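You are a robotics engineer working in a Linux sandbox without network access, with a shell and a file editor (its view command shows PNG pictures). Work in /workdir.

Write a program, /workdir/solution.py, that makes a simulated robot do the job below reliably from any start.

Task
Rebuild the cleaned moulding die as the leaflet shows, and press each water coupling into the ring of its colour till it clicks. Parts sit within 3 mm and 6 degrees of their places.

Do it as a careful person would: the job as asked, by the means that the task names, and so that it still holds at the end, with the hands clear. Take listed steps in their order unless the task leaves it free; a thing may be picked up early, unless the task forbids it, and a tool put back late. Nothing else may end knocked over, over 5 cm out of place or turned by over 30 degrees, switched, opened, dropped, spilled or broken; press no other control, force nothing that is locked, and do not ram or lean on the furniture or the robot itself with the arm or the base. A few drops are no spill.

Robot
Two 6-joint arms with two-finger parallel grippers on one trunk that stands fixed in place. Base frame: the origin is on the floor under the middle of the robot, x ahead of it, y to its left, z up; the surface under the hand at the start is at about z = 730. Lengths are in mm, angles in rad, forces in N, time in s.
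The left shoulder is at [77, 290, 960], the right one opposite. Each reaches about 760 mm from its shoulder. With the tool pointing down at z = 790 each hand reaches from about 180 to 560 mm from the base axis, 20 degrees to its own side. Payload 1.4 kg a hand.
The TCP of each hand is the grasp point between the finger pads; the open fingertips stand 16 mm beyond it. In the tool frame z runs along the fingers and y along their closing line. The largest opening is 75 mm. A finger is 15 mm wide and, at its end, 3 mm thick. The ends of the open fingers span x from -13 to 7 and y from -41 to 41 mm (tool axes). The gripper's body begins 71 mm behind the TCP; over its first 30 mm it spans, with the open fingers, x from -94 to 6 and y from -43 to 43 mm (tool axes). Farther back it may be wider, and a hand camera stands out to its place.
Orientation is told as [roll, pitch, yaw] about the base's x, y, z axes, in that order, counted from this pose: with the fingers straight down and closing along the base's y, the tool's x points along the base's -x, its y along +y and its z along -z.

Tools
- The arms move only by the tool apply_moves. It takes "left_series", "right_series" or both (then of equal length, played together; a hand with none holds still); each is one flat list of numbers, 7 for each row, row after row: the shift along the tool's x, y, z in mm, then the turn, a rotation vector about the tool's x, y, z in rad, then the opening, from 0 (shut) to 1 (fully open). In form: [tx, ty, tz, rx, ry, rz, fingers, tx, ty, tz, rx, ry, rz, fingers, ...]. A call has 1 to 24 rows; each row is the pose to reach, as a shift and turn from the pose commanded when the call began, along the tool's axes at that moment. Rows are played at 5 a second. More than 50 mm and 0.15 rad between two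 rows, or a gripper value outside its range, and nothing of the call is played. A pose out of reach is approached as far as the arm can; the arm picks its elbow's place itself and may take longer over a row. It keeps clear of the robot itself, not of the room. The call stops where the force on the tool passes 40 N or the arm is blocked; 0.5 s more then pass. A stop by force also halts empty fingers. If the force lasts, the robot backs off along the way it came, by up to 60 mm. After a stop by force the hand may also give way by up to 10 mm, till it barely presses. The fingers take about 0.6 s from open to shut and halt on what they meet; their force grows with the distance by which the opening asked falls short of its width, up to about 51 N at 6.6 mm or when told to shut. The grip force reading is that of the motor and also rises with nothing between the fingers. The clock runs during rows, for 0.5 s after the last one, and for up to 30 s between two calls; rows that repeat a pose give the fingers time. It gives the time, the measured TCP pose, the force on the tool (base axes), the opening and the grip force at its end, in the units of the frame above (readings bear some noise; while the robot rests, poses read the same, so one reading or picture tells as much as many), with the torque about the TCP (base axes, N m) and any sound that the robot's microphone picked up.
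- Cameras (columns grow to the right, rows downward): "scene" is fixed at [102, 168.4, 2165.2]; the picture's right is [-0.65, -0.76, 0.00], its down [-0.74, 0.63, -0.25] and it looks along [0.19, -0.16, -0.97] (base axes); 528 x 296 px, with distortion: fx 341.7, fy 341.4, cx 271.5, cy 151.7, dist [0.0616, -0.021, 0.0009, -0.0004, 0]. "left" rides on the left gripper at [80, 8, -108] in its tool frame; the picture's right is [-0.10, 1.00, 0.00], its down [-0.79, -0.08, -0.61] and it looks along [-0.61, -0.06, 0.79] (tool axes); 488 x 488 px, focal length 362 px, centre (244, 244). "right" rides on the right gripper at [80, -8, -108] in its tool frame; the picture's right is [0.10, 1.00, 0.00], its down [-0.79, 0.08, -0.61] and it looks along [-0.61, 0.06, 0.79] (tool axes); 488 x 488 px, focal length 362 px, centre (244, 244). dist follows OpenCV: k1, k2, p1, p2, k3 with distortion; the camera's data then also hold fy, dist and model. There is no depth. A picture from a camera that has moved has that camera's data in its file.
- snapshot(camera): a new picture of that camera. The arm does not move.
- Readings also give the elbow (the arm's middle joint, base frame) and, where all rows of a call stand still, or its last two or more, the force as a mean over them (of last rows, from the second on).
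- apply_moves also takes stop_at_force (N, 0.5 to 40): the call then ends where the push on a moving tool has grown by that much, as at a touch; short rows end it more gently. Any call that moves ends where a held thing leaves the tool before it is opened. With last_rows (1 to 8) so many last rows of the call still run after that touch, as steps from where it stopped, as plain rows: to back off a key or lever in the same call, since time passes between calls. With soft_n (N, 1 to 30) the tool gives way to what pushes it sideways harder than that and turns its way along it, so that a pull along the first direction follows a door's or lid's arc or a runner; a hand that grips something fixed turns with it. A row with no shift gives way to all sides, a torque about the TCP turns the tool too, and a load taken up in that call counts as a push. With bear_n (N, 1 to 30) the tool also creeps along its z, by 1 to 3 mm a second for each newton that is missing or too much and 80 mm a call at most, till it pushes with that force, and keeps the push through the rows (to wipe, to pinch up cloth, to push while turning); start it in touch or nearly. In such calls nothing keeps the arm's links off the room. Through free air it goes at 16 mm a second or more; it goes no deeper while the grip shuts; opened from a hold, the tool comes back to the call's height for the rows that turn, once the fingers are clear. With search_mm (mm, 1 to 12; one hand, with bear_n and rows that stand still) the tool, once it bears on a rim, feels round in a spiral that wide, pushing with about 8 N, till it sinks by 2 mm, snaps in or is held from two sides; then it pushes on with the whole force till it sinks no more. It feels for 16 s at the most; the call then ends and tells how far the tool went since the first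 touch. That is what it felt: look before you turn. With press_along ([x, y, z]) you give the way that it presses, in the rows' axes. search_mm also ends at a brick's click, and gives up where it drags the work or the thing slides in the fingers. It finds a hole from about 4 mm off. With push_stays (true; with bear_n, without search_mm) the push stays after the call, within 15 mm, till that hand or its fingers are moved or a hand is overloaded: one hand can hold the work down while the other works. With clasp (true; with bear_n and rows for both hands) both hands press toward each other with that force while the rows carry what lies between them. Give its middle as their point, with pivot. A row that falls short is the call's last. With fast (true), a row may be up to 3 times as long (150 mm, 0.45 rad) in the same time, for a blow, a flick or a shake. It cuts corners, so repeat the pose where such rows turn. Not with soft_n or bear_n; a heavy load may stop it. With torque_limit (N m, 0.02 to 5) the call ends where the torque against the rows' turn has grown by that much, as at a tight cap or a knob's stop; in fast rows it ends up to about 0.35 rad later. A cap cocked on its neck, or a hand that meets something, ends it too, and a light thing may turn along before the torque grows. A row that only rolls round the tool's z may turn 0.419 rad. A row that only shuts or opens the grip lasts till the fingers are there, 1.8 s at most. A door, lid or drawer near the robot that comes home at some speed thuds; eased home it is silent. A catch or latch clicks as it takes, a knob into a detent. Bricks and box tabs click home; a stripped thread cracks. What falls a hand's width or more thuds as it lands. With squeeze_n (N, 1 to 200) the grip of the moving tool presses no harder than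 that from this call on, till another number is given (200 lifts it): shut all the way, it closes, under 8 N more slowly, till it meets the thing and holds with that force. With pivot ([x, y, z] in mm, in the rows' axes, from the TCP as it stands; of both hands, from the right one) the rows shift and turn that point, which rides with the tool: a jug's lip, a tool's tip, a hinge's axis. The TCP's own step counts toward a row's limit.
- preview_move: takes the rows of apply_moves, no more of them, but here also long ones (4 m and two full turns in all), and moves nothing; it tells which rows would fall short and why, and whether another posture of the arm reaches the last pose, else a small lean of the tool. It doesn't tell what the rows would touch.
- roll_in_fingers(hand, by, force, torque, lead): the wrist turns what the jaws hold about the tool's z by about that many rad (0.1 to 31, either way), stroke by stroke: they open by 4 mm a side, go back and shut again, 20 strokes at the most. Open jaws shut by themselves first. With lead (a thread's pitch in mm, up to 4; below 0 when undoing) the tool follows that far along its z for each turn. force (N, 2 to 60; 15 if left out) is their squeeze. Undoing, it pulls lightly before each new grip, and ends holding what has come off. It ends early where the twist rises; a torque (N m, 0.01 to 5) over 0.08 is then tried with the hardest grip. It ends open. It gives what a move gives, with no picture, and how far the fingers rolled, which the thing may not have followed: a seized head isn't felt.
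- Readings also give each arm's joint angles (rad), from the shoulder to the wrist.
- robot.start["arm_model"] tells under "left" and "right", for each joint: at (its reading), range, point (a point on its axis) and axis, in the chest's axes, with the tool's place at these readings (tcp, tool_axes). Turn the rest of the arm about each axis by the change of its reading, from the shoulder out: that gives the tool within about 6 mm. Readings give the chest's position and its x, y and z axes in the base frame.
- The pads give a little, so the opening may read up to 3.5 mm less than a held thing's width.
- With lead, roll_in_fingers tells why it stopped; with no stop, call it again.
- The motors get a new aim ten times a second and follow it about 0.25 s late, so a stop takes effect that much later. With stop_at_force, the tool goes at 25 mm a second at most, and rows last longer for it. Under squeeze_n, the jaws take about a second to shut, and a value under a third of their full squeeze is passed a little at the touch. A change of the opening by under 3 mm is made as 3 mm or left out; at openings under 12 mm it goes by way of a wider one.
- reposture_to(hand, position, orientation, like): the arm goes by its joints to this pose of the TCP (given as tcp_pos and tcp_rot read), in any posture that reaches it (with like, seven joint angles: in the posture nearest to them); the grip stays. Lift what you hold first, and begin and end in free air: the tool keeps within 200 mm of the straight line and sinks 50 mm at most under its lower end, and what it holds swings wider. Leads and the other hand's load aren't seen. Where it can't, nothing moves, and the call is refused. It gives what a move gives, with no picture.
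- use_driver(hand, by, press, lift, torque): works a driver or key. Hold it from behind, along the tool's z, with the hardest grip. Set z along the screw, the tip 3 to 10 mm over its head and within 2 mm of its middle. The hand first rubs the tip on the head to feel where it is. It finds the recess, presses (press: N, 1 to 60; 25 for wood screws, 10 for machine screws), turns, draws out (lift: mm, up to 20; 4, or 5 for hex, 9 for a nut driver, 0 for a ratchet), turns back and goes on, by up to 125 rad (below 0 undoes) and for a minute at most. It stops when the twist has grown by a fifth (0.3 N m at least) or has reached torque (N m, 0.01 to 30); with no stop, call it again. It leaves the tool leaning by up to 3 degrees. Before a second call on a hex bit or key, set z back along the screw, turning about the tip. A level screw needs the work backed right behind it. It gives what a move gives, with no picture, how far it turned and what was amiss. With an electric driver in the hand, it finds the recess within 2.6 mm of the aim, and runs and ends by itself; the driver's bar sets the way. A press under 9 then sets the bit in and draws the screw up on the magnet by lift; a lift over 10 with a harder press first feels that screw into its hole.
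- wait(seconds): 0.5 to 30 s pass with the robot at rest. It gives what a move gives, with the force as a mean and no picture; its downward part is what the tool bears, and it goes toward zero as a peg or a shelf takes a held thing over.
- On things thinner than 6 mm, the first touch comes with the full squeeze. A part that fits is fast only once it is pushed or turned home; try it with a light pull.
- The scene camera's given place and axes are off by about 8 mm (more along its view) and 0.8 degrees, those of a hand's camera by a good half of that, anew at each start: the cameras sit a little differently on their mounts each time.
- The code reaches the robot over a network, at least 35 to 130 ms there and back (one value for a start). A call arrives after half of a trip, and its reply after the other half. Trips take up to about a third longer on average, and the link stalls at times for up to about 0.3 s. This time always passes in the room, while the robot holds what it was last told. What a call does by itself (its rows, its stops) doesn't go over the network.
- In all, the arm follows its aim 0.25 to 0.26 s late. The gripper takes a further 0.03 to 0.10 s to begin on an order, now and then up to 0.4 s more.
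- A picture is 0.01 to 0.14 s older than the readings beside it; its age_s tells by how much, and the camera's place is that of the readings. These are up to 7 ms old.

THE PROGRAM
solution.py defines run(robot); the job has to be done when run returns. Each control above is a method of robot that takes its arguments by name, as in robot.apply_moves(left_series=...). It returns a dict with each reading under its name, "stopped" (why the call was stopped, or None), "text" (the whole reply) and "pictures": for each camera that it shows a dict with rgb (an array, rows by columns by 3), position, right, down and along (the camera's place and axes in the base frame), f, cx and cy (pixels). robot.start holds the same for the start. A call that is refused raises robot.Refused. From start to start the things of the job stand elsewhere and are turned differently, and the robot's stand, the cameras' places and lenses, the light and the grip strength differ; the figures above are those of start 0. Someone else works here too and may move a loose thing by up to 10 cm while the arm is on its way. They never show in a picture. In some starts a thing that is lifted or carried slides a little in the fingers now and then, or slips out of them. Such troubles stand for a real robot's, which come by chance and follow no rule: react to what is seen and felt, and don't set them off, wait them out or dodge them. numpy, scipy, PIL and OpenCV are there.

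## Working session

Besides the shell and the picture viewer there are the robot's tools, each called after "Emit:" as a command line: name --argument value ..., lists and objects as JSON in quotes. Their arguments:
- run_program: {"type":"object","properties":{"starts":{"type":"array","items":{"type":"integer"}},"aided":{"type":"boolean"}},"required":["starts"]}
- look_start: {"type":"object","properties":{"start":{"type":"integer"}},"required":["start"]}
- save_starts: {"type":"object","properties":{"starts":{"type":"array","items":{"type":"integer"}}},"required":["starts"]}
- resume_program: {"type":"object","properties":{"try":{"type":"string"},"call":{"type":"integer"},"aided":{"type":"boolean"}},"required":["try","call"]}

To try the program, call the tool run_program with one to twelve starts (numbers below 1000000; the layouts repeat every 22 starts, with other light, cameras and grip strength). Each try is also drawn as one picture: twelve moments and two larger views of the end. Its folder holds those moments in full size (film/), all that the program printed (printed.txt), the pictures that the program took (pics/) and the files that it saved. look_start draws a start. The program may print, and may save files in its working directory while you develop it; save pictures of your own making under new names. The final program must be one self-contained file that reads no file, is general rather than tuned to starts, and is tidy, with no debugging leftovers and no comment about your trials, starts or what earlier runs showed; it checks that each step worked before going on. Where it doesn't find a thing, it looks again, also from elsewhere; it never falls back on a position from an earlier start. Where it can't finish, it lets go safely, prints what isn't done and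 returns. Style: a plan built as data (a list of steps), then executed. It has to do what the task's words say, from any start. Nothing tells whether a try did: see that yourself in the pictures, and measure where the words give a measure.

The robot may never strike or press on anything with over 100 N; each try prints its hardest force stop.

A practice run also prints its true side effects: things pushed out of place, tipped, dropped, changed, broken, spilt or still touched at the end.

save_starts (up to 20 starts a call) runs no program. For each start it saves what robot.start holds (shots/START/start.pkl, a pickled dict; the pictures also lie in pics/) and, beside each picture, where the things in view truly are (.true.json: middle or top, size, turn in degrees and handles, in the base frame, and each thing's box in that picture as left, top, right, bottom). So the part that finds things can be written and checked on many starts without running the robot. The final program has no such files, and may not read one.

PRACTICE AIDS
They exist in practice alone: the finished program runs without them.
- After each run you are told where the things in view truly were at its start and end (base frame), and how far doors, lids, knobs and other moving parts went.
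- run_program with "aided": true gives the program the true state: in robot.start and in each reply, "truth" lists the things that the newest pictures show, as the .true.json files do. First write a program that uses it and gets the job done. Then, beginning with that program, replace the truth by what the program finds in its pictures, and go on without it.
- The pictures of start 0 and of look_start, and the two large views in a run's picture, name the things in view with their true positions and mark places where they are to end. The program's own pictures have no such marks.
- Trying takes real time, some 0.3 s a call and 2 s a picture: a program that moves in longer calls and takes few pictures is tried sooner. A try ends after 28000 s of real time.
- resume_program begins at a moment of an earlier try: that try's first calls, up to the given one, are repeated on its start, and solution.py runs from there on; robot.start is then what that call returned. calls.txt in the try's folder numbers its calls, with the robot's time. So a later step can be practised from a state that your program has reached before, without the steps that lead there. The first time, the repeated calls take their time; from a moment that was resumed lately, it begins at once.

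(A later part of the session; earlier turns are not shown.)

```bash
cd /workdir; cat src/a_geom.py src/b_arm.py src/c_solids.py
```

```text
import cv2
import numpy as np
from scipy.optimize import least_squares
from scipy.spatial.transform import Rotation

# ----------------------------------------------------------------- geometry
# Frames are 4 x 4 matrices; most helpers also take stacks of them.

EX, EY, EZ = np.eye(3)
DOWN = np.diag([-1.0, 1.0, -1.0])


def norm(v):
    return np.linalg.norm(v, axis=-1)


def unit(v):
    v = np.asarray(v, float)
    return v / np.maximum(norm(v), 1e-12)[..., None]


def cross(a, b):
    a, b = np.asarray(a), np.asarray(b)
    return a[..., [1, 2, 0]] * b[..., [2, 0, 1]] - a[..., [2, 0, 1]] * b[..., [1, 2, 0]]


def wrap(angle, period=2 * np.pi):
    return (angle + period / 2) % period - period / 2


def turn(w):
    """Rotation matrix of a rotation vector."""
    w = np.asarray(w, float)
    if w.ndim == 1:
        return cv2.Rodrigues(w)[0]
    return Rotation.from_rotvec(w.reshape(-1, 3)).as_matrix().reshape(w.shape + (3,))


def about(axis, angle):
    return turn(np.asarray(angle, float)[..., None] * axis)


def turn_of(R):
    """Rotation vector of a rotation matrix."""
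    return Rotation.from_matrix(R).as_rotvec()


def frame(R=np.eye(3), p=(0, 0, 0)):
    R, p = np.asarray(R), np.asarray(p)
    T = np.zeros(np.broadcast_shapes(R.shape[:-2], p.shape[:-1]) + (4, 4))
    T[..., :3, :3], T[..., :3, 3], T[..., 3, 3] = R, p, 1
    return T


def inv(T):
    R = np.swapaxes(T[..., :3, :3], -1, -2)
    return frame(R, -(R @ T[..., :3, 3:])[..., 0])


def apply(T, points):
    """Points given in T's axes, in outer axes."""
    points = np.asarray(points, float)
    offset = T[..., :3, 3] if T.ndim == 2 or points.ndim == 1 else T[..., None, :3, 3]
    return points @ np.swapaxes(T[..., :3, :3], -1, -2) + offset


def nudged(T, x):
    """T shifted by x[:3] and turned by x[3:] about its own origin, both in outer axes."""
    return frame(turn(x[..., 3:6]) @ T[..., :3, :3], T[..., :3, 3] + x[..., :3])


def shifted(T, d):
    return frame(T[..., :3, :3], T[..., :3, 3] + d)


def difference(A, B):
    """The nudge that takes B to A."""
    spin = turn_of(A[..., :3, :3] @ np.swapaxes(B[..., :3, :3], -1, -2))
    return np.concatenate([A[..., :3, 3] - B[..., :3, 3], spin], -1)


def nearest_rotation(M):
    u, _, v = np.linalg.svd(M)
    return u @ v


def swing(a, b):
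    """The least rotation that takes direction a to direction b."""
    axis = cross(a, b)
    return about(unit(axis) if norm(axis) > 1e-9 else unit(cross(a, [0.3, 0.9, 0.1])), np.arctan2(norm(axis), a @ b))


def tool_axes(heading, lean=0.0, roll=0.0):
    """Fingers down, the camera looking along heading; lean swings the fingertips forward."""
    return about(EZ, heading) @ about(-EY, lean) @ about(EX, roll) @ DOWN


def combinations(*ranges):
    """Every combination of the values, as one flat array for each range."""
    return [a.ravel() for a in np.meshgrid(*ranges, indexing="ij")]


# --------------------------------------------------------------- kinematics

JOINTS = [0, 1, 3, 4, 5, 6]
STIFFNESS = np.array([80.0, 80.0, 80.0, 10.0, 10.0, 10.0])     # N m / rad
OPENING = 75.0


class Chain:
    """An arm as its motors read it, in the base frame."""

    def __init__(self, start, side):
        model = start["arm_model"][side]
        chest = frame(nearest_rotation(np.array(start["chest axes"], float).T), start["chest position"])
        self.at = np.array(model["at"])[JOINTS]
        self.low, self.high = np.array(model["range"])[JOINTS].T
        self.points = apply(chest, np.array(model["point"])[JOINTS])
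        self.axes = unit(np.array(model["axis"])[JOINTS]) @ chest[:3, :3].T
        self.tool = chest @ frame(nearest_rotation(np.array(model["tool_axes"]).T), model["tcp"])
        tool, points, axes = self.links(np.array([0, 0, np.pi / 2, np.pi / 2, np.pi / 2, 0]))
        self.sign = -np.sign(axes[0, 2])
        self.shoulder = np.r_[points[0, :2], points[1, 2]]
        self.offset, self.upper = points[1, 0] - points[0, 0], points[2, 2] - points[1, 2]
        forearm = points[3] - points[2]
        self.fore, self.crook = norm(forearm), np.arctan2(forearm[2], forearm[0])
        self.drop = points[3, 2] - points[4, 2]
        self.wrist = apply(inv(tool), points[3] - self.drop * EZ)

    def links(self, q):
        """The tool's frame, and a point and a direction for each joint's axis."""
        T, points, axes = frame(p=0 * q[..., :3]), [], []
        for i, (point, axis) in enumerate(zip(self.points, self.axes)):
            points.append(apply(T, point))
            axes.append(T[..., :3, :3] @ axis)
            R = T[..., :3, :3] @ about(axis, q[..., i] - self.at[i])
            T = frame(R, points[-1] - R @ point)
        return T @ self.tool, np.stack(points, -2), np.stack(axes, -2)

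    def forward(self, q):
        return self.links(q)[0]

    def jacobian(self, q):
        T, points, axes = self.links(q)
        return np.vstack([cross(axes, T[:3, 3] - points).T, axes.T])

    def inverse(self, T):
        """Joint angles for a tool frame (elbow up); out of reach the elbow comes out stretched."""
        wrist = apply(T, self.wrist) - self.shoulder
        azimuth = np.arctan2(wrist[..., 1], wrist[..., 0])
        M = about(-EZ, azimuth) @ T[..., :3, :3] @ DOWN
        pitch, side = np.arctan2(M[..., 0, 2], M[..., 2, 2]), -np.arcsin(np.clip(M[..., 1, 2], -1, 1))
        out = norm(wrist[..., :2]) - self.offset + self.drop * np.sin(pitch)
        up = wrist[..., 2] + self.drop * np.cos(pitch)
        bend = (out ** 2 + up ** 2 - self.upper ** 2 - self.fore ** 2) / (2 * self.upper * self.fore)
        bend = np.arccos(np.clip(bend, -1, 1))
        lift = np.arctan2(out, up) - np.arctan2(self.fore * np.sin(bend), self.upper + self.fore * np.cos(bend))
        elbow = bend + self.crook
        return np.stack([-self.sign * azimuth, lift, elbow, pitch + np.pi - lift - elbow,
                         np.pi / 2 + self.sign * side, self.sign * np.arctan2(M[..., 1, 0], M[..., 1, 1])], -1)

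    def margin(self, q):
        """How far (rad) a posture is from the nearest end of a joint or from a stretched elbow."""
        ends = np.minimum(q - self.low, self.high - q).min(-1)
        return np.minimum(ends, (q[..., 2] - self.crook - 0.3) / 2)

    def weight_torques(self, q):
        """Rough gravity torques (N m); they bend the joints beyond what the motors read."""
        T, points, axes = self.links(q)
        weights = np.array([0, 1.5, 1.0, 0.5, 0.4, 0.7])[:, None] * 9.81e-3
        middles = np.concatenate([(points[..., :-1, :] + points[..., 1:, :]) / 2, apply(T, [[-35, 0, -100]])], -2)
        outer = np.triu(np.ones((6, 6)))
        return (cross(outer @ (weights * middles) - outer @ weights * points, -EZ) * axes).sum(-1)


class Calibration:
    """Where tool and camera truly are for given joint readings, learnt from pictures of the die.

    Unknowns: joint offsets, the place of the arm's foot, the camera's mount, sag and play.
    The readings are zeroed at a middle pose, so joint offsets do not shift the tool there.
    """

    SPREAD = np.r_[0.01, 0.015, 0.015, 0.1, 0.04, 0.05, 25, 25, 4, 0.012, 0.015, 0.03, [6.0] * 3, [0.007] * 3,
                   1e-4, 0.001, 0.003, 0.007, 0.01, 0.003, [0.0012] * 6]

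    def __init__(self, chain, mount, base):
        self.chain, self.nominal, self.base = chain, mount, base
        middle = chain.inverse(frame(DOWN, [390, chain.shoulder[1], 790]))
        self.zeroing = chain.jacobian(middle)[:3]
        self.x = np.zeros(len(self.SPREAD))
        self.samples, self.mounts = [], []

    def foot(self, x):
        middle = frame(p=self.chain.points[0])
        return self.base @ nudged(middle, x[6:12]) @ inv(middle)

    def mount(self, x=None):
        return nudged(self.nominal, (self.x if x is None else x)[12:18])

    def tool(self, q, trend=0.0, x=None, torques=None):
        x = self.x if x is None else x
        torques = self.chain.weight_torques(q) if torques is None else torques
        bent = q + x[:6] + x[18:24] * torques + x[24:30] * trend
        return self.foot(x) @ shifted(self.chain.forward(bent), -self.zeroing @ x[:6])

    def joints(self, tool):
        """The readings at which the tool truly stands at this frame."""
        q = self.chain.inverse(shifted(inv(self.foot(self.x)) @ tool, self.zeroing @ self.x[:6])) - self.x[:6]
        return q - self.x[18:24] * self.chain.weight_torques(q)

    def margin(self, tool):
        """The joints' room (rad) at this frame: both the true angles and the readings need it."""
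        true = inv(self.foot(self.x)) @ tool
        read = self.chain.inverse(shifted(true, self.zeroing @ self.x[:6])) - self.x[:6]
        return np.minimum(self.chain.margin(self.chain.inverse(true)), self.chain.margin(read))

    def learn(self, q, trend, camera, covariance):
        """Adds a measured camera frame with the covariance of its nudge."""
        slack = np.eye(6)
        slack[:3, 3:] = -np.cross(np.eye(3), 150 * camera[:3, 2]).T
        noise = covariance + slack @ np.diag([0.35] * 3 + [0.0013] * 3) ** 2 @ slack.T
        self.samples.append((q, trend, camera, np.linalg.inv(np.linalg.cholesky(noise))))
        self.fit()

    def learn_mount(self, mount, covariance):
        """Adds a measured frame of the camera on the tool."""
        noise = covariance + np.diag([0.15] * 3 + [0.001] * 3) ** 2
        self.mounts.append((mount, np.linalg.inv(np.linalg.cholesky(noise))))
        self.fit()

    def fit(self):
        q, trend, cameras, whiten = (np.array(column) for column in zip(*self.samples))
        torques = self.chain.weight_torques(q)

        def misfit(z):
            x = z * self.SPREAD
            misses = whiten @ difference(self.tool(q, trend, x, torques) @ self.mount(x), cameras)[..., None]
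            rows = np.concatenate([misses.ravel()] + [w @ difference(self.mount(x), m) for m, w in self.mounts])
            return np.r_[rows / (1 + (rows / 4) ** 2) ** 0.25, z]

        self.x = least_squares(misfit, self.x / self.SPREAD, max_nfev=15, ftol=1e-4).x * self.SPREAD


# ------------------------------------------------------------------- shapes
# A shape's origin is its middle and its z points up when it is fitted.
# An outline is a pair of arrays: points on edges, and the edges' directions there.

def rectangle(x, y, z, length, width, pitch=5.0):
    points, tangents = [], []
    for along, across, a, b in ((EX, EY, length, width), (EY, EX, width, length)):
        n = max(3, int(a / pitch))
        t = ((np.arange(n) + 0.5) / n - 0.5) * (a - 2)
        for sign in (-1, 1):
            points.append([x, y, z] + t[:, None] * along + sign * b / 2 * across)
            tangents.append(np.tile(along, (n, 1)))
    return np.vstack(points), np.vstack(tangents)


def circle(x, y, z, r, n=16):
    a = np.arange(n) * 2 * np.pi / n
    return np.c_[x + r * np.cos(a), y + r * np.sin(a), z + 0 * a], np.c_[-np.sin(a), np.cos(a), 0 * a]


def line(a, b, pitch):
    a, b = np.asarray(a, float), np.asarray(b, float)
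    n = max(1, round(norm(b - a) / pitch))
    return a + (np.arange(n)[:, None] + 0.5) / n * (b - a), np.tile(unit(b - a), (n, 1))


def joined(outlines):
    return tuple(np.concatenate(column) for column in zip(*outlines))


def steps(low, high, pitch):
    return np.linspace(low, high, max(2, int(np.ceil(abs(high - low) / pitch)) + 1))


class Box:
    """A block; holes are (x, y, radius) in its top, and its lower edges may be chamfered."""

    def __init__(self, size, colour, holes=(), chamfer=0.0):
        self.half, self.holes = np.array(size) / 2, holes
        self.height, self.reach = size[2], norm(self.half)
        x, y, z = self.half
        levels = [(0, z), (0, chamfer - z)] + [(chamfer, -z)] * (chamfer > 0)
        rims = np.array([[[a * (x - inset), b * (y - inset), level] for a, b in ((1, 1), (1, -1), (-1, -1), (-1, 1))]
                         for inset, level in levels])
        pairs = [(rim[i - 1], rim[i]) for rim in rims for i in range(4)] + list(zip(rims[0], rims[1]))
        pitch = max(3.0, max(size) / 25)
        self.edges = joined([line(a, b, pitch) for a, b in pairs] + [circle(a, b, z, r, 12) for a, b, r in holes])
        self.corners = rims.reshape(-1, 3)
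        sides = [EX, EY, -EX, -EY]
        self.normals = unit(sides + [EZ, -EZ] + [side - EZ for side in sides] * (chamfer > 0))
        self.offsets = (self.corners @ self.normals.T).max(0)
        points = np.column_stack(combinations(*[np.linspace(2.5 - h, h - 2.5, n) for h, n in zip(self.half, (4, 4, 3))]))
        self.core = points, [colour] * len(points)
        points = np.column_stack(combinations(*[(-h - 4, -0.6 * h, 0.6 * h, h + 4) for h in self.half]))
        points = points[(np.abs(points) > self.half).sum(1) == 1]
        self.halo = points, [colour] * len(points)

    def distance(self, points):
        beyond = np.abs(points) - self.half
        return norm(np.maximum(beyond, 0)) + np.minimum(beyond.max(-1), 0)

    def span(self, origins, rays, shrink=0.0):
        """Where rays enter and leave the block, in multiples of their length."""
        closing = rays @ self.normals.T
        closing = np.where(np.abs(closing) < 1e-9, 1e-9, closing)
        meeting = (self.offsets - shrink - origins @ self.normals.T) / closing
        return np.where(closing < 0, meeting, -np.inf).max(-1), np.where(closing > 0, meeting, np.inf).min(-1)

    def hides(self, eye, points):
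        enter, leave = self.span(points, eye - points, 0.1)
        return (enter < leave) & (leave > 0) & (enter < 1)

    def outline(self, eye):
        points, tangents = self.edges
        seen = ~self.hides(eye, points)
        return points[seen], tangents[seen]

    def skin(self, pitch):
        faces = []
        for i in range(3):
            ranges = [(-h, h) if j == i else steps(-h, h, pitch) for j, h in enumerate(self.half)]
            faces.append(np.column_stack(combinations(*ranges)))
        return np.vstack(faces)


class Turned:
    """A round part; its profile lists (height, radius, colour from there on) from the bottom up."""

    def __init__(self, profile, bore=0.0):
        self.height = profile[-1][0]
        self.z = np.array([p[0] for p in profile]) - self.height / 2 + 1e-6 * np.arange(len(profile))
        self.r = np.array([p[1] for p in profile], float)
        self.colours = [p[2] for p in profile[:-1]]
        self.reach = np.hypot(self.z, self.r).max()
        self.half = np.array([self.r.max(), self.r.max(), self.height / 2])
        rims = [circle(0, 0, z, r, int(8 + 1.6 * r)) for z, r in zip(self.z, self.r)]
        self.edges = joined(rims + [circle(0, 0, z, bore, 10) for z in self.z[[0, -1]] if bore])
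        flanks = [line([r0, 0, z0], [r1, 0, z1], 2.0)
                  for z0, z1, r0, r1 in zip(self.z, self.z[1:], self.r, self.r[1:]) if z1 - z0 > 1.5]
        self.flanks = joined(flanks)
        self.corners = joined([circle(0, 0, z, r, 32) for z, r in zip(self.z, self.r)])[0]
        levels = np.linspace(2 - self.half[2], self.half[2] - 2, 12)
        points = joined([circle(0, 0, z, 0.8 * self.radius(z) - 1.8, 4) for z in levels])[0]
        self.core = self.painted(points)
        ends = [circle(0, 0, z + 5 * np.sign(z), 2, 3) for z in self.z[[0, -1]]]
        self.halo = self.painted(joined([circle(0, 0, z, self.radius(z) + 3.5, 5) for z in levels] + ends)[0])

    def painted(self, points):
        return points, [self.colours[i - 1] for i in np.searchsorted(self.z[:-1], points[:, 2]).clip(1)]

    def radius(self, z):
        return np.interp(z, self.z, self.r)

    def distance(self, points):
        ends = np.abs(points[..., 2]) - self.height / 2
        return np.maximum(norm(points[..., :2]) - self.radius(points[..., 2]), ends)

    def hides(self, eye, points):
        rays = unit(eye - points)
        middle = -(points * rays).sum(-1)
        room = self.reach ** 2 + middle ** 2 - (points ** 2).sum(-1)
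        near = (room > 0) & (middle > -np.sqrt(np.abs(room)))
        root = np.sqrt(room[near])
        first, last = np.maximum(middle[near] - root, 0), middle[near] + root
        along = first[:, None] + (last - first)[:, None] * np.linspace(0.1, 1, 20) ** 1.5
        hidden = np.zeros(len(points), bool)
        hidden[near] = (self.distance(points[near, None] + along[..., None] * rays[near, None]) < -0.15).any(1)
        return hidden

    def outline(self, eye):
        (r, _, z), (dr, _, dz) = self.flanks[0].T, self.flanks[1].T
        cosine = (r + dr / dz * (eye[2] - z)) / max(norm(eye[:2]), 1e-6)
        pieces, grazed = [self.edges], np.abs(cosine) < 0.98
        for sign in (-1, 1):
            angle = np.arctan2(eye[1], eye[0]) + sign * np.arccos(np.clip(cosine, -1, 1))
            c, s = np.cos(angle), np.sin(angle)
            pieces.append((np.c_[r * c, r * s, z][grazed], np.c_[dr * c, dr * s, dz][grazed]))
        points, tangents = joined(pieces)
        seen = ~self.hides(eye, points)
        return points[seen], tangents[seen]

    def skin(self, pitch):
        path = np.c_[np.r_[0, self.r, 0], self.z[[0, *range(len(self.z)), -1]]]
        rings = np.vstack([a + steps(0, 1, pitch / norm(b - a))[:, None] * (b - a) for a, b in zip(path, path[1:])])
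        return np.vstack([circle(0, 0, z, r, int(2 * np.pi * r / pitch) + 3)[0] for r, z in rings])


class Thing:
    """A shape at a place in the world."""

    def __init__(self, shape, pose, name=""):
        self.shape, self.pose, self.name = shape, pose, name

    @property
    def middle(self):
        return self.pose[:3, 3]

    def distance(self, points):
        return self.shape.distance(apply(inv(self.pose), points))

    def hides(self, eye, points):
        back = inv(self.pose)
        return self.shape.hides(apply(back, eye), apply(back, points))

    def outline(self, eye):
        points, tangents = self.shape.outline(apply(inv(self.pose), eye))
        return apply(self.pose, points), tangents @ self.pose[:3, :3].T


class Heights:
    """How high things stand, seen from above in cells of a millimetre."""

    CORNER, SIZE = np.array([-340, -720]), np.array([780, 1440])

    def __init__(self, cells):
        self.cells = cells

    @classmethod
    def table(cls):
        return cls(np.full(cls.SIZE, TABLE, np.float32))

    @classmethod
    def index(cls, points):
        cell = np.clip(np.rint(points[..., :2] - cls.CORNER).astype(int), 0, cls.SIZE - 1)
        return cell[..., 0], cell[..., 1]

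    def at(self, points):
        return self.cells[self.index(points)]

    def plus(self, things):
        cells = self.cells.copy()
        for thing in things:
            if isinstance(thing.shape, Turned):
                points = apply(thing.pose, thing.shape.skin(0.7))
                np.maximum.at(cells, self.index(points), points[:, 2])
                continue
            corners = np.rint(apply(thing.pose, thing.shape.corners))
            x, y = combinations(*[np.arange(c.min(), c.max() + 1) for c in corners.T[:2]])
            points = np.c_[x, y, 0 * x]
            enter, leave = thing.shape.span(apply(inv(thing.pose), points), thing.pose[2, :3], -0.01)
            np.maximum.at(cells, self.index(points[enter < leave]), leave[enter < leave])
        return Heights(cells)

    def grown(self, radius):
        size = 2 * radius + 1
        kernel = cv2.getStructuringElement(cv2.MORPH_ELLIPSE if radius < 8 else cv2.MORPH_RECT, (size, size))
        return Heights(cv2.dilate(self.cells, kernel))

    def headroom(self, points):
        """How far the lowest of each set of points is above what stands under it."""
        return (points[..., 2] - self.at(points)).min(-1)
```

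```bash
cd /workdir; cat src/d_bench.py src/d_parts.py src/e_hand.py src/f_view.py src/g_fit.py
```

```text
# ------------------------------------------------------- the die and its bench
# The world frame is the die's: origin in the middle of its top, x towards the rings, z up.

BENCH_HEIGHT = 730.0
MAT, TABLE = -35.0, -43.0
RINGS = [("blue", 58, 60), ("red", 58, 20), ("red", 58, -20), ("blue", 58, -60)]
LABEL = (-61, -54)
LEAFLET_TILT = np.radians(60.3)


def standing(shape, x, y, z, name=""):
    return Thing(shape, frame(p=[x, y, z + shape.height / 2]), name)


DIE = standing(Box((160, 260, 35), "grey"), 0, 0, MAT)
BOARD = standing(Box((319, 840, 8), "mat"), -30, 0, TABLE)
STICKER = standing(Box((16, 114, 0.2), "white"), -178, 0, MAT)
RACKS = [standing(Box((86, 146, 16), "white", [(x, y, 3.7) for x in (-30, 30) for y in (-60, 0, 60)]), 20, 290, MAT),
         standing(Box((27, 177, 13), "white", [(0, y, 4.4) for y in (-75, -25, 25, 75)]), -20, -285, MAT),
         standing(Box((30, 30, 19), "white", [(0, 0, 5.9)]), -105, -215, MAT)]
RACKS += [standing(Box((2 * r + 18, 2 * r + 18, 21), "white", [(0, 0, r - 0.1)]), 60, y, MAT)
          for y, r in ((-210, 7), (-260, 7), (-310, 9), (-360, 7))]


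def die_outline(filled=()):
    """The edges on the die's top, but for those of the places that are filled."""
    marks = [((0, y), rectangle(0, y, 0, 45, 45)) for y in (-60, 0, 60)]
    marks += [((0, y), rectangle(0, y, 0, 33, 19, 4)) for y in (-108, 108)]
    marks += [((x, y), circle(x, y, 0, 9.3 if x < 0 < y else 7.2)) for x in (-56, 56) for y in (-108, 108)]
    marks += [((-54, 0), circle(-54, 0, 0, 6.3))]
    free = [edge for at, edge in marks if all(norm(np.subtract(at, f[:2])) > 8 for f in filled)]
    rings = [circle(x + 0.2, y, 0, 11.25, 20) for _, x, y in RINGS]
    return joined([rectangle(0, 0, 0, 160, 260), rectangle(*LABEL, 0, 18, 48)] + rings + free)


def top_edges(thing):
    x, y, z = thing.middle + thing.shape.half[2] * EZ
    rim = rectangle(x, y, z, *2 * thing.shape.half[:2], 6 + thing.shape.reach / 60)
    return joined([rim] + [circle(x + dx, y + dy, z, r, 12) for dx, dy, r in thing.shape.holes])


def landmarks(filled=()):
    return joined([die_outline(filled)] + [top_edges(thing) for thing in RACKS + [BOARD]])


def pin(length, colour):
    return Turned([(0, 2.3, colour), (1.8, 3.6, colour), (15, 3.6, colour), (15, 6, colour), (length - 4, 6, colour),
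                   (length, 4.5, colour)])


def pillar(r):
    return Turned([(0, r - 1.5, "grey"), (1.6, r - 0.15, "grey"), (20, r - 0.15, "grey"), (20, r + 3.4, "grey"),
                   (24, r + 3.4, "grey"), (24, r + 1, "grey"), (66, r + 1, "grey"), (72, r - 1.5, "grey")])


def coupling(colour):
    return Turned([(0, 3, "brass"), (1.5, 4.2, "brass"), (12, 4.2, colour), (12, 8.4, colour), (28, 8.4, "brass"),
                   (28, 4.5, "brass"), (34, 4.5, "brass"), (34, 5.5, "brass"), (37, 5.5, "brass"), (38, 4.5, "brass")], 2.5)


def insert(colour):
    return Box((44, 44, 30), colour, [(-12, 0, 4.1), (12, 0, 4.1)], 1.8)


SPRUE = Turned([(0, 4.5, "brass"), (1.3, 5.6, "brass"), (18, 5.6, "brass"), (18, 14, "brass"), (30, 14, "brass"),
                (31, 13.3, "brass")], 2.6)

# In the order in which they are easiest to tell from everything else.
SHAPES = {"copper insert": insert("copper"), "brass insert": insert("brass"), "steel insert": insert("grey"),
          "lock block": Box((31.5, 17.5, 29.8), "black", (), 1.9), "sprue bush": SPRUE,
          "blue water coupling": coupling("blue"), "red water coupling": coupling("red"),
          "guide pillar": pillar(7), "thick guide pillar": pillar(9),
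          "tall core pin": pin(47, "black"), "short core pin": pin(33, "grey")}


# ------------------------------------------------------------------ the hand
# In tool axes; y is counted outwards from the pad.

FINGER_EDGE = np.array([[6.7, 24.1, -54.3], [6.7, 6.9, -13.4], [6.7, 3.7, 4.7], [6.7, 2.0, 13.6], [5.5, -0.2, 14.1],
                        [-4.6, -0.25, 14.0], [-17.8, -0.05, 0.4], [-31.0, 0.2, -19.1], [-42.0, 0.0, -44.3]])
FINGER_TIP, FINGER_FRONT = 15.5, 7.0


def finger_back(z):
    """How far the blade of a finger spreads away from the camera."""
    return np.interp(z, [-44, -39, -28, 0, FINGER_TIP], [-95, -70, -50, -19, -4.5])


def finger_points():
    points = []
    for z in (FINGER_TIP, 12, 8, 3, -3, -10, -18, -28, -39, -44, -55):
        thickness = np.interp(z, [-54, -13, 0, FINGER_TIP], [25, 7.5, 5.2, 3])
        for x in steps(finger_back(z), FINGER_FRONT, 4 if z > 0 else 8):
            points += [[x, y, z] for y in steps(0, thickness, 9)]
    return np.array(points)


FINGER = finger_points()
PALM = np.column_stack(combinations(steps(-104, 14, 12), steps(-55, 55, 11), [-58]))
WRIST = np.column_stack(combinations([-110, -44, 22], [-65, 0, 65], [-110, -180, -250]))


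def both_fingers(points, gap):
    return [(points + [0, gap / 2, 0]) * [1, side, 1] for side in (-1, 1)]


def hand_points(gap, mount):
    """Points on the outside of the hand and its camera."""
    camera = apply(mount, np.column_stack(combinations([-16, 0, 16], [-16, 0, 16], [4, -28])))
    stalk = np.column_stack(combinations(steps(10, 80, 12), [-12, 12], [-118]))
    return np.vstack(both_fingers(FINGER, gap) + [PALM, WRIST, camera, stalk])


def finger_outline():
    edge = joined([line(a, b, 1.5) for a, b in zip(FINGER_EDGE, FINGER_EDGE[1:])])
    points, tangents = (column[edge[0][:, 2] > -36] for column in edge)
    return np.vstack(both_fingers(points, OPENING)), np.vstack(both_fingers(tangents, 0))


def hand_cover(gap, front_only):
    """Patches, in tool axes, that together cover what the hand hides from its camera.

    Only the fingers' fronts can hide a part that is between them.
    """
    front = [[FINGER_FRONT, 0, z] for z in (14.3, -54)]
    tip, root = np.vstack([FINGER_EDGE[1:5], front]), np.vstack([FINGER_EDGE[:2], front[1], [7, 0, -13.4]])
    base = [[7, 26, -54], [7, 26, -75], [7, 0, -75], [7, 0, -54], [-20, 0, -75]]
    patches = [tip, root] + ([] if front_only else [np.vstack([FINGER_EDGE[4:], [[-42, 0, -70]], front]), base])
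    rail = np.column_stack(combinations([-20, 14], [-70, 70], [-64, -85]))
    return [side for patch in patches for side in both_fingers(np.array(patch), gap)] + [rail]


# ----------------------------------------------------------------- pictures

def picture_frame(picture):
    axes = np.c_[picture["right"], picture["down"], picture["along"]]
    return frame(nearest_rotation(axes), picture["position"])


def sample(image, pixels):
    pixels = np.asarray(pixels, np.float32)
    flat = pixels.reshape(-1, 2)
    count = len(flat)
    grid = np.concatenate([flat, np.zeros((-count % 512 or 512, 2), np.float32)]).reshape(-1, 512, 2)
    values = cv2.remap(image, grid, None, cv2.INTER_LINEAR)
    return values.reshape((-1,) + image.shape[2:])[:count].reshape(pixels.shape[:-1] + image.shape[2:])


class Lens:
    """A hand camera's optics, and which of its pixels the hand leaves free."""

    def __init__(self, picture):
        self.f, self.centre = picture["f"], np.array([picture["cx"], picture["cy"]], float)
        self.size, self.gain = np.shape(picture["rgb"])[:2], np.ones(3)

    def project(self, local):
        return self.centre + self.f * local[..., :2] / np.maximum(local[..., 2:], 1.0)

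    def free(self, mount, gap, front_only=False):
        mask = np.zeros(self.size, np.uint8)
        mask[3:-3, 3:-3] = 1
        for patch in hand_cover(gap, front_only):
            pixels = np.clip(self.project(apply(inv(mount), patch)), -3000, 3000)
            cv2.fillConvexPoly(mask, cv2.convexHull(np.rint(pixels).astype(np.int32)), 0)
        return cv2.erode(mask, np.ones((3, 3) if front_only else (7, 7), np.uint8)).astype(np.float32)


class View:
    """A hand camera's picture with the camera's frame in the world."""

    def __init__(self, rgb, lens, camera, free):
        self.rgb, self.lens, self.camera, self.free = rgb, lens, camera, free
        self.smooth = cv2.GaussianBlur(np.asarray(rgb, np.float32), (0, 0), 0.8)
        self.tones = 40 * np.log(self.smooth + 25)

    @property
    def eye(self):
        return self.camera[:3, 3]

    def project(self, points, camera=None):
        camera = self.camera if camera is None else camera
        return self.lens.project((points - camera[:3, 3]) @ camera[:3, :3])

    def rays(self, pixels):
        flat = (np.asarray(pixels, float) - self.lens.centre) / self.lens.f
        return unit(np.concatenate([flat, np.ones_like(flat[..., :1])], -1)) @ self.camera[:3, :3].T

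    def ground(self, pixels, z):
        rays = self.rays(pixels)
        return self.eye + rays * ((z - self.eye[2]) / np.minimum(rays[..., 2], -1e-3))[..., None]

    def sees(self, points, blockers=()):
        seen = sample(self.free, self.project(points)) > 0.99
        for thing in blockers:
            seen[seen] = ~thing.hides(self.eye, points[seen])
        return seen

    def normals(self, points, tangents):
        pixels = self.project(points)
        along = unit(self.project(points + 0.1 * tangents) - pixels)
        return pixels, np.c_[along[:, 1], -along[:, 0]]

    def edges(self, pixels, normals, reach, least=1.0):
        """For each pixel, the offset along its normal to the likeliest edge, and its strength."""
        offsets = np.arange(-reach - 1, reach + 1.01, 0.5)
        across = pixels[:, None] + normals[:, None] * offsets[:, None]
        side = (normals[:, ::-1] * [-1, 1])[:, None]
        profile = sample(self.tones, [across + k * side for k in (-1.2, 0, 1.2)]).mean(0)
        slope = norm(profile[:, 2:] - profile[:, :-2])
        before, here, after = slope[:, :-2], slope[:, 1:-1], slope[:, 2:]
        peaks = (here >= before) & (here > after) & (here > least)
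        merit = peaks * np.sqrt(np.minimum(here, 12)) * np.exp(-0.5 * (offsets[2:-2] / (0.8 * reach)) ** 2)
        pick = np.arange(len(pixels)), merit.argmax(1)
        a, b, c = before[pick], here[pick], after[pick]
        found = offsets[2:-2][pick[1]] + 0.25 * (a - c) / np.minimum(a - 2 * b + c, -1e-6)
        return np.where(peaks[pick], found, 0.0), b * peaks[pick]

    def slopes(self, points, normals, pivot):
        """How far pixels move along their normals when the points are nudged about a pivot."""
        R = self.camera[:3, :3]
        local = (points - self.eye) @ R
        depth = local[:, 2:]
        pull = np.c_[normals, -(normals * local[:, :2]).sum(1, keepdims=True) / depth] * self.lens.f / depth
        pull = pull @ R.T
        return np.c_[pull, cross(points - pivot, pull)]


def robust_step(J, offsets, scale, stiffness, drift, noise=0.5):
    """The nudge that explains the offsets, outliers aside, against a prior; and its information."""
    x = np.zeros(J.shape[1])
    for _ in range(6):
        weights = 1 / (1 + ((offsets - J @ x) / scale) ** 2) ** 2 / noise ** 2
        information = (J.T * weights) @ J + stiffness
        x = np.linalg.solve(information, (J.T * weights) @ offsets - stiffness @ drift)
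    return x, information


def align_camera(view, outline, reaches, spread=(15.0, 0.08), blockers=()):
    """Moves the view's camera till the outline lies on edges: (points matched, share, covariance)."""
    points, tangents = outline
    first = view.camera
    stiffness = np.diag(np.repeat(spread, 3) ** -2.0)
    for reach in reaches:
        seen = view.sees(points, blockers)
        if seen.sum() < 20:
            return 0, 0.0, None
        pixels, normals = view.normals(points[seen], tangents[seen])
        offsets, strength = view.edges(pixels, normals, reach, 1.5)
        J = -view.slopes(points[seen], normals, view.eye)
        found = strength > 0
        x, information = robust_step(J[found], offsets[found], reach / 2.5, stiffness, difference(view.camera, first))
        view.camera = nudged(view.camera, x)
    matched = found & (np.abs(offsets - J @ x) < 0.6)
    return int(matched.sum()), float(matched.mean()), np.linalg.inv(information)


def colour_spots(view):
    hue, saturation, value = np.moveaxis(cv2.cvtColor(view.smooth / 255, cv2.COLOR_RGB2HSV), -1, 0)
    masks = {"blue": (hue > 205) & (hue < 255) & (saturation > 0.3),
             "red": ((hue < 16) | (hue > 340)) & (saturation > 0.42),
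             "yellow": (hue > 44) & (hue < 80) & (saturation > 0.38)}
    spots = []
    for colour, mask in masks.items():
        count, _, stats, middles = cv2.connectedComponentsWithStats((mask & (value > 0.22)).astype(np.uint8))
        spots += [(colour, middles[i]) for i in range(1, count) if 30 < stats[i, 4] < 9000]
    return spots


def find_die(view):
    """Corrects a camera frame whose height and tilt are roughly right; gives the covariance, or None."""
    marks = RINGS + [("yellow", *LABEL)]
    wanted = np.array([complex(x, y) for _, x, y in marks])
    spots = colour_spots(view)
    places = np.array([complex(*view.ground(pixel, 0.0)[:2]) for _, pixel in spots])
    alike = [[i for i, spot in enumerate(spots) if spot[0] == mark[0]] for mark in marks]
    guesses = {}
    for a, b in ((0, 1), (1, 2), (2, 3), (0, 2), (1, 3)):
        for i, j in ((i, j) for i in alike[a] for j in alike[b] if i != j):
            ratio = (places[j] - places[i]) / (wanted[b] - wanted[a])
            if not 0.6 < abs(ratio) < 1.6:
                continue
            pairs = []
            for k, options in enumerate(alike):
                misses = np.abs(places[options] - places[i] - ratio * (wanted[k] - wanted[a]))
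                if options and misses.min() < (45 if k == 4 else 11):
                    pairs.append((k, options[misses.argmin()]))
            if len(pairs) >= 3:
                guesses[tuple(pairs)] = np.angle(ratio), places[i] - ratio * wanted[a]
    first, best = view.camera, (0, None, view.camera)
    for pairs, (angle, origin) in sorted(guesses.items(), key=lambda g: -len(g[0]))[:6]:
        rough = inv(frame(turn(EZ * angle), [origin.real, origin.imag, 0])) @ first
        points = np.array([[*marks[k][1:], 0.0] for k, _ in pairs])
        pixels = np.array([spots[i][1] for _, i in pairs])
        x = least_squares(lambda x: np.r_[(view.project(points, nudged(rough, x)) - pixels).ravel() / 2,
                                          x / [80, 80, 15, 0.1, 0.1, 0.3]],
                          np.zeros(6), loss="soft_l1", x_scale=[1, 1, 1, 0.004, 0.004, 0.004]).x
        view.camera = nudged(rough, x)
        count, share, covariance = align_camera(view, die_outline(), (14, 10, 7, 5, 3, 2, 2))
        if share > 0.5 and count > max(best[0], 150):
            best = count, covariance, view.camera
    view.camera = best[2]
    return best[1]



# ------------------------------------------------------------- finding parts

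def best_views(views, thing, blockers, count):
    """The views that show most of a thing, and most sharply."""
    points = apply(thing.pose, thing.shape.core[0][::5])
    worth = np.array([view.sees(points).mean() / norm(view.eye - thing.middle) for view in views])
    order = [i for i in np.argsort(-worth)[:2 * count] if worth[i] > 0]
    for i in order:
        worth[i] = views[i].sees(points, in_the_way(views[i], thing, blockers)).mean() / norm(views[i].eye - thing.middle)
    return [views[i] for i in sorted(order, key=lambda i: -worth[i])[:count] if worth[i] > 0]


def in_the_way(view, thing, blockers):
    """The blockers that come near the line of sight to a thing."""
    line_of_sight = thing.middle + steps(0, 1, 0.03)[:, None] ** 2 * (view.eye - thing.middle)
    return [b for b in blockers if b is not thing and b.distance(line_of_sight).min() < thing.shape.reach + 8]


def fit_thing(thing, views, blockers, reaches, spread):
    """Moves a thing till its outline lies on edges in the views: (points matched, share, covariance)."""
    first, stiffness = thing.pose, np.diag(np.asarray(spread, float) ** -2)
    hiding = [in_the_way(view, thing, blockers) for view in views]
    for reach in reaches:
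        rows = []
        for view, others in zip(views, hiding):
            points, tangents = thing.outline(view.eye)
            seen = view.sees(points, others)
            if seen.sum() > 5:
                pixels, normals = view.normals(points[seen], tangents[seen])
                rows.append((view.slopes(points[seen], normals, thing.middle), *view.edges(pixels, normals, reach, 1.5)))
        if not rows:
            return 0, 0.0, None
        J, offsets, strength = joined(rows)
        found = strength > 0
        x, information = robust_step(J[found], offsets[found], reach / 2.5, stiffness, difference(thing.pose, first), 1.0)
        thing.pose = nudged(thing.pose, x)
    matched = found & (np.abs(offsets - J @ x) < 0.7)
    return int(matched.sum()), float(matched.mean()), np.linalg.inv(information)


def scan(thing, views, blockers, turns, shifts):
    """Of a thing's pose turned and shifted in these ways, the one whose outline lies best on edges."""
    scores = np.zeros((len(turns), len(shifts)))
    poses = frame(turns @ thing.pose[:3, :3], thing.middle)
    for view in views:
        others, weight = in_the_way(view, thing, blockers), 200 / norm(view.eye - thing.middle)
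        moves = view.project(thing.middle + shifts) - view.project(thing.middle)
        for pose, score in zip(poses, scores):
            points, tangents = (column[::2] for column in Thing(thing.shape, pose).outline(view.eye))
            seen = view.sees(points, others)
            if seen.sum() > 5:
                pixels, normals = view.normals(points[seen], tangents[seen])
                sides = [sample(view.tones, moves[:, None] + pixels + k * normals) for k in (-1.7, 1.7)]
                score += weight * (np.sqrt(np.minimum(norm(sides[0] - sides[1]), 20)) - 1.5).sum(1)
    i, j = np.unravel_index(scores.argmax(), scores.shape)
    return shifted(poses[i], shifts[j])
```

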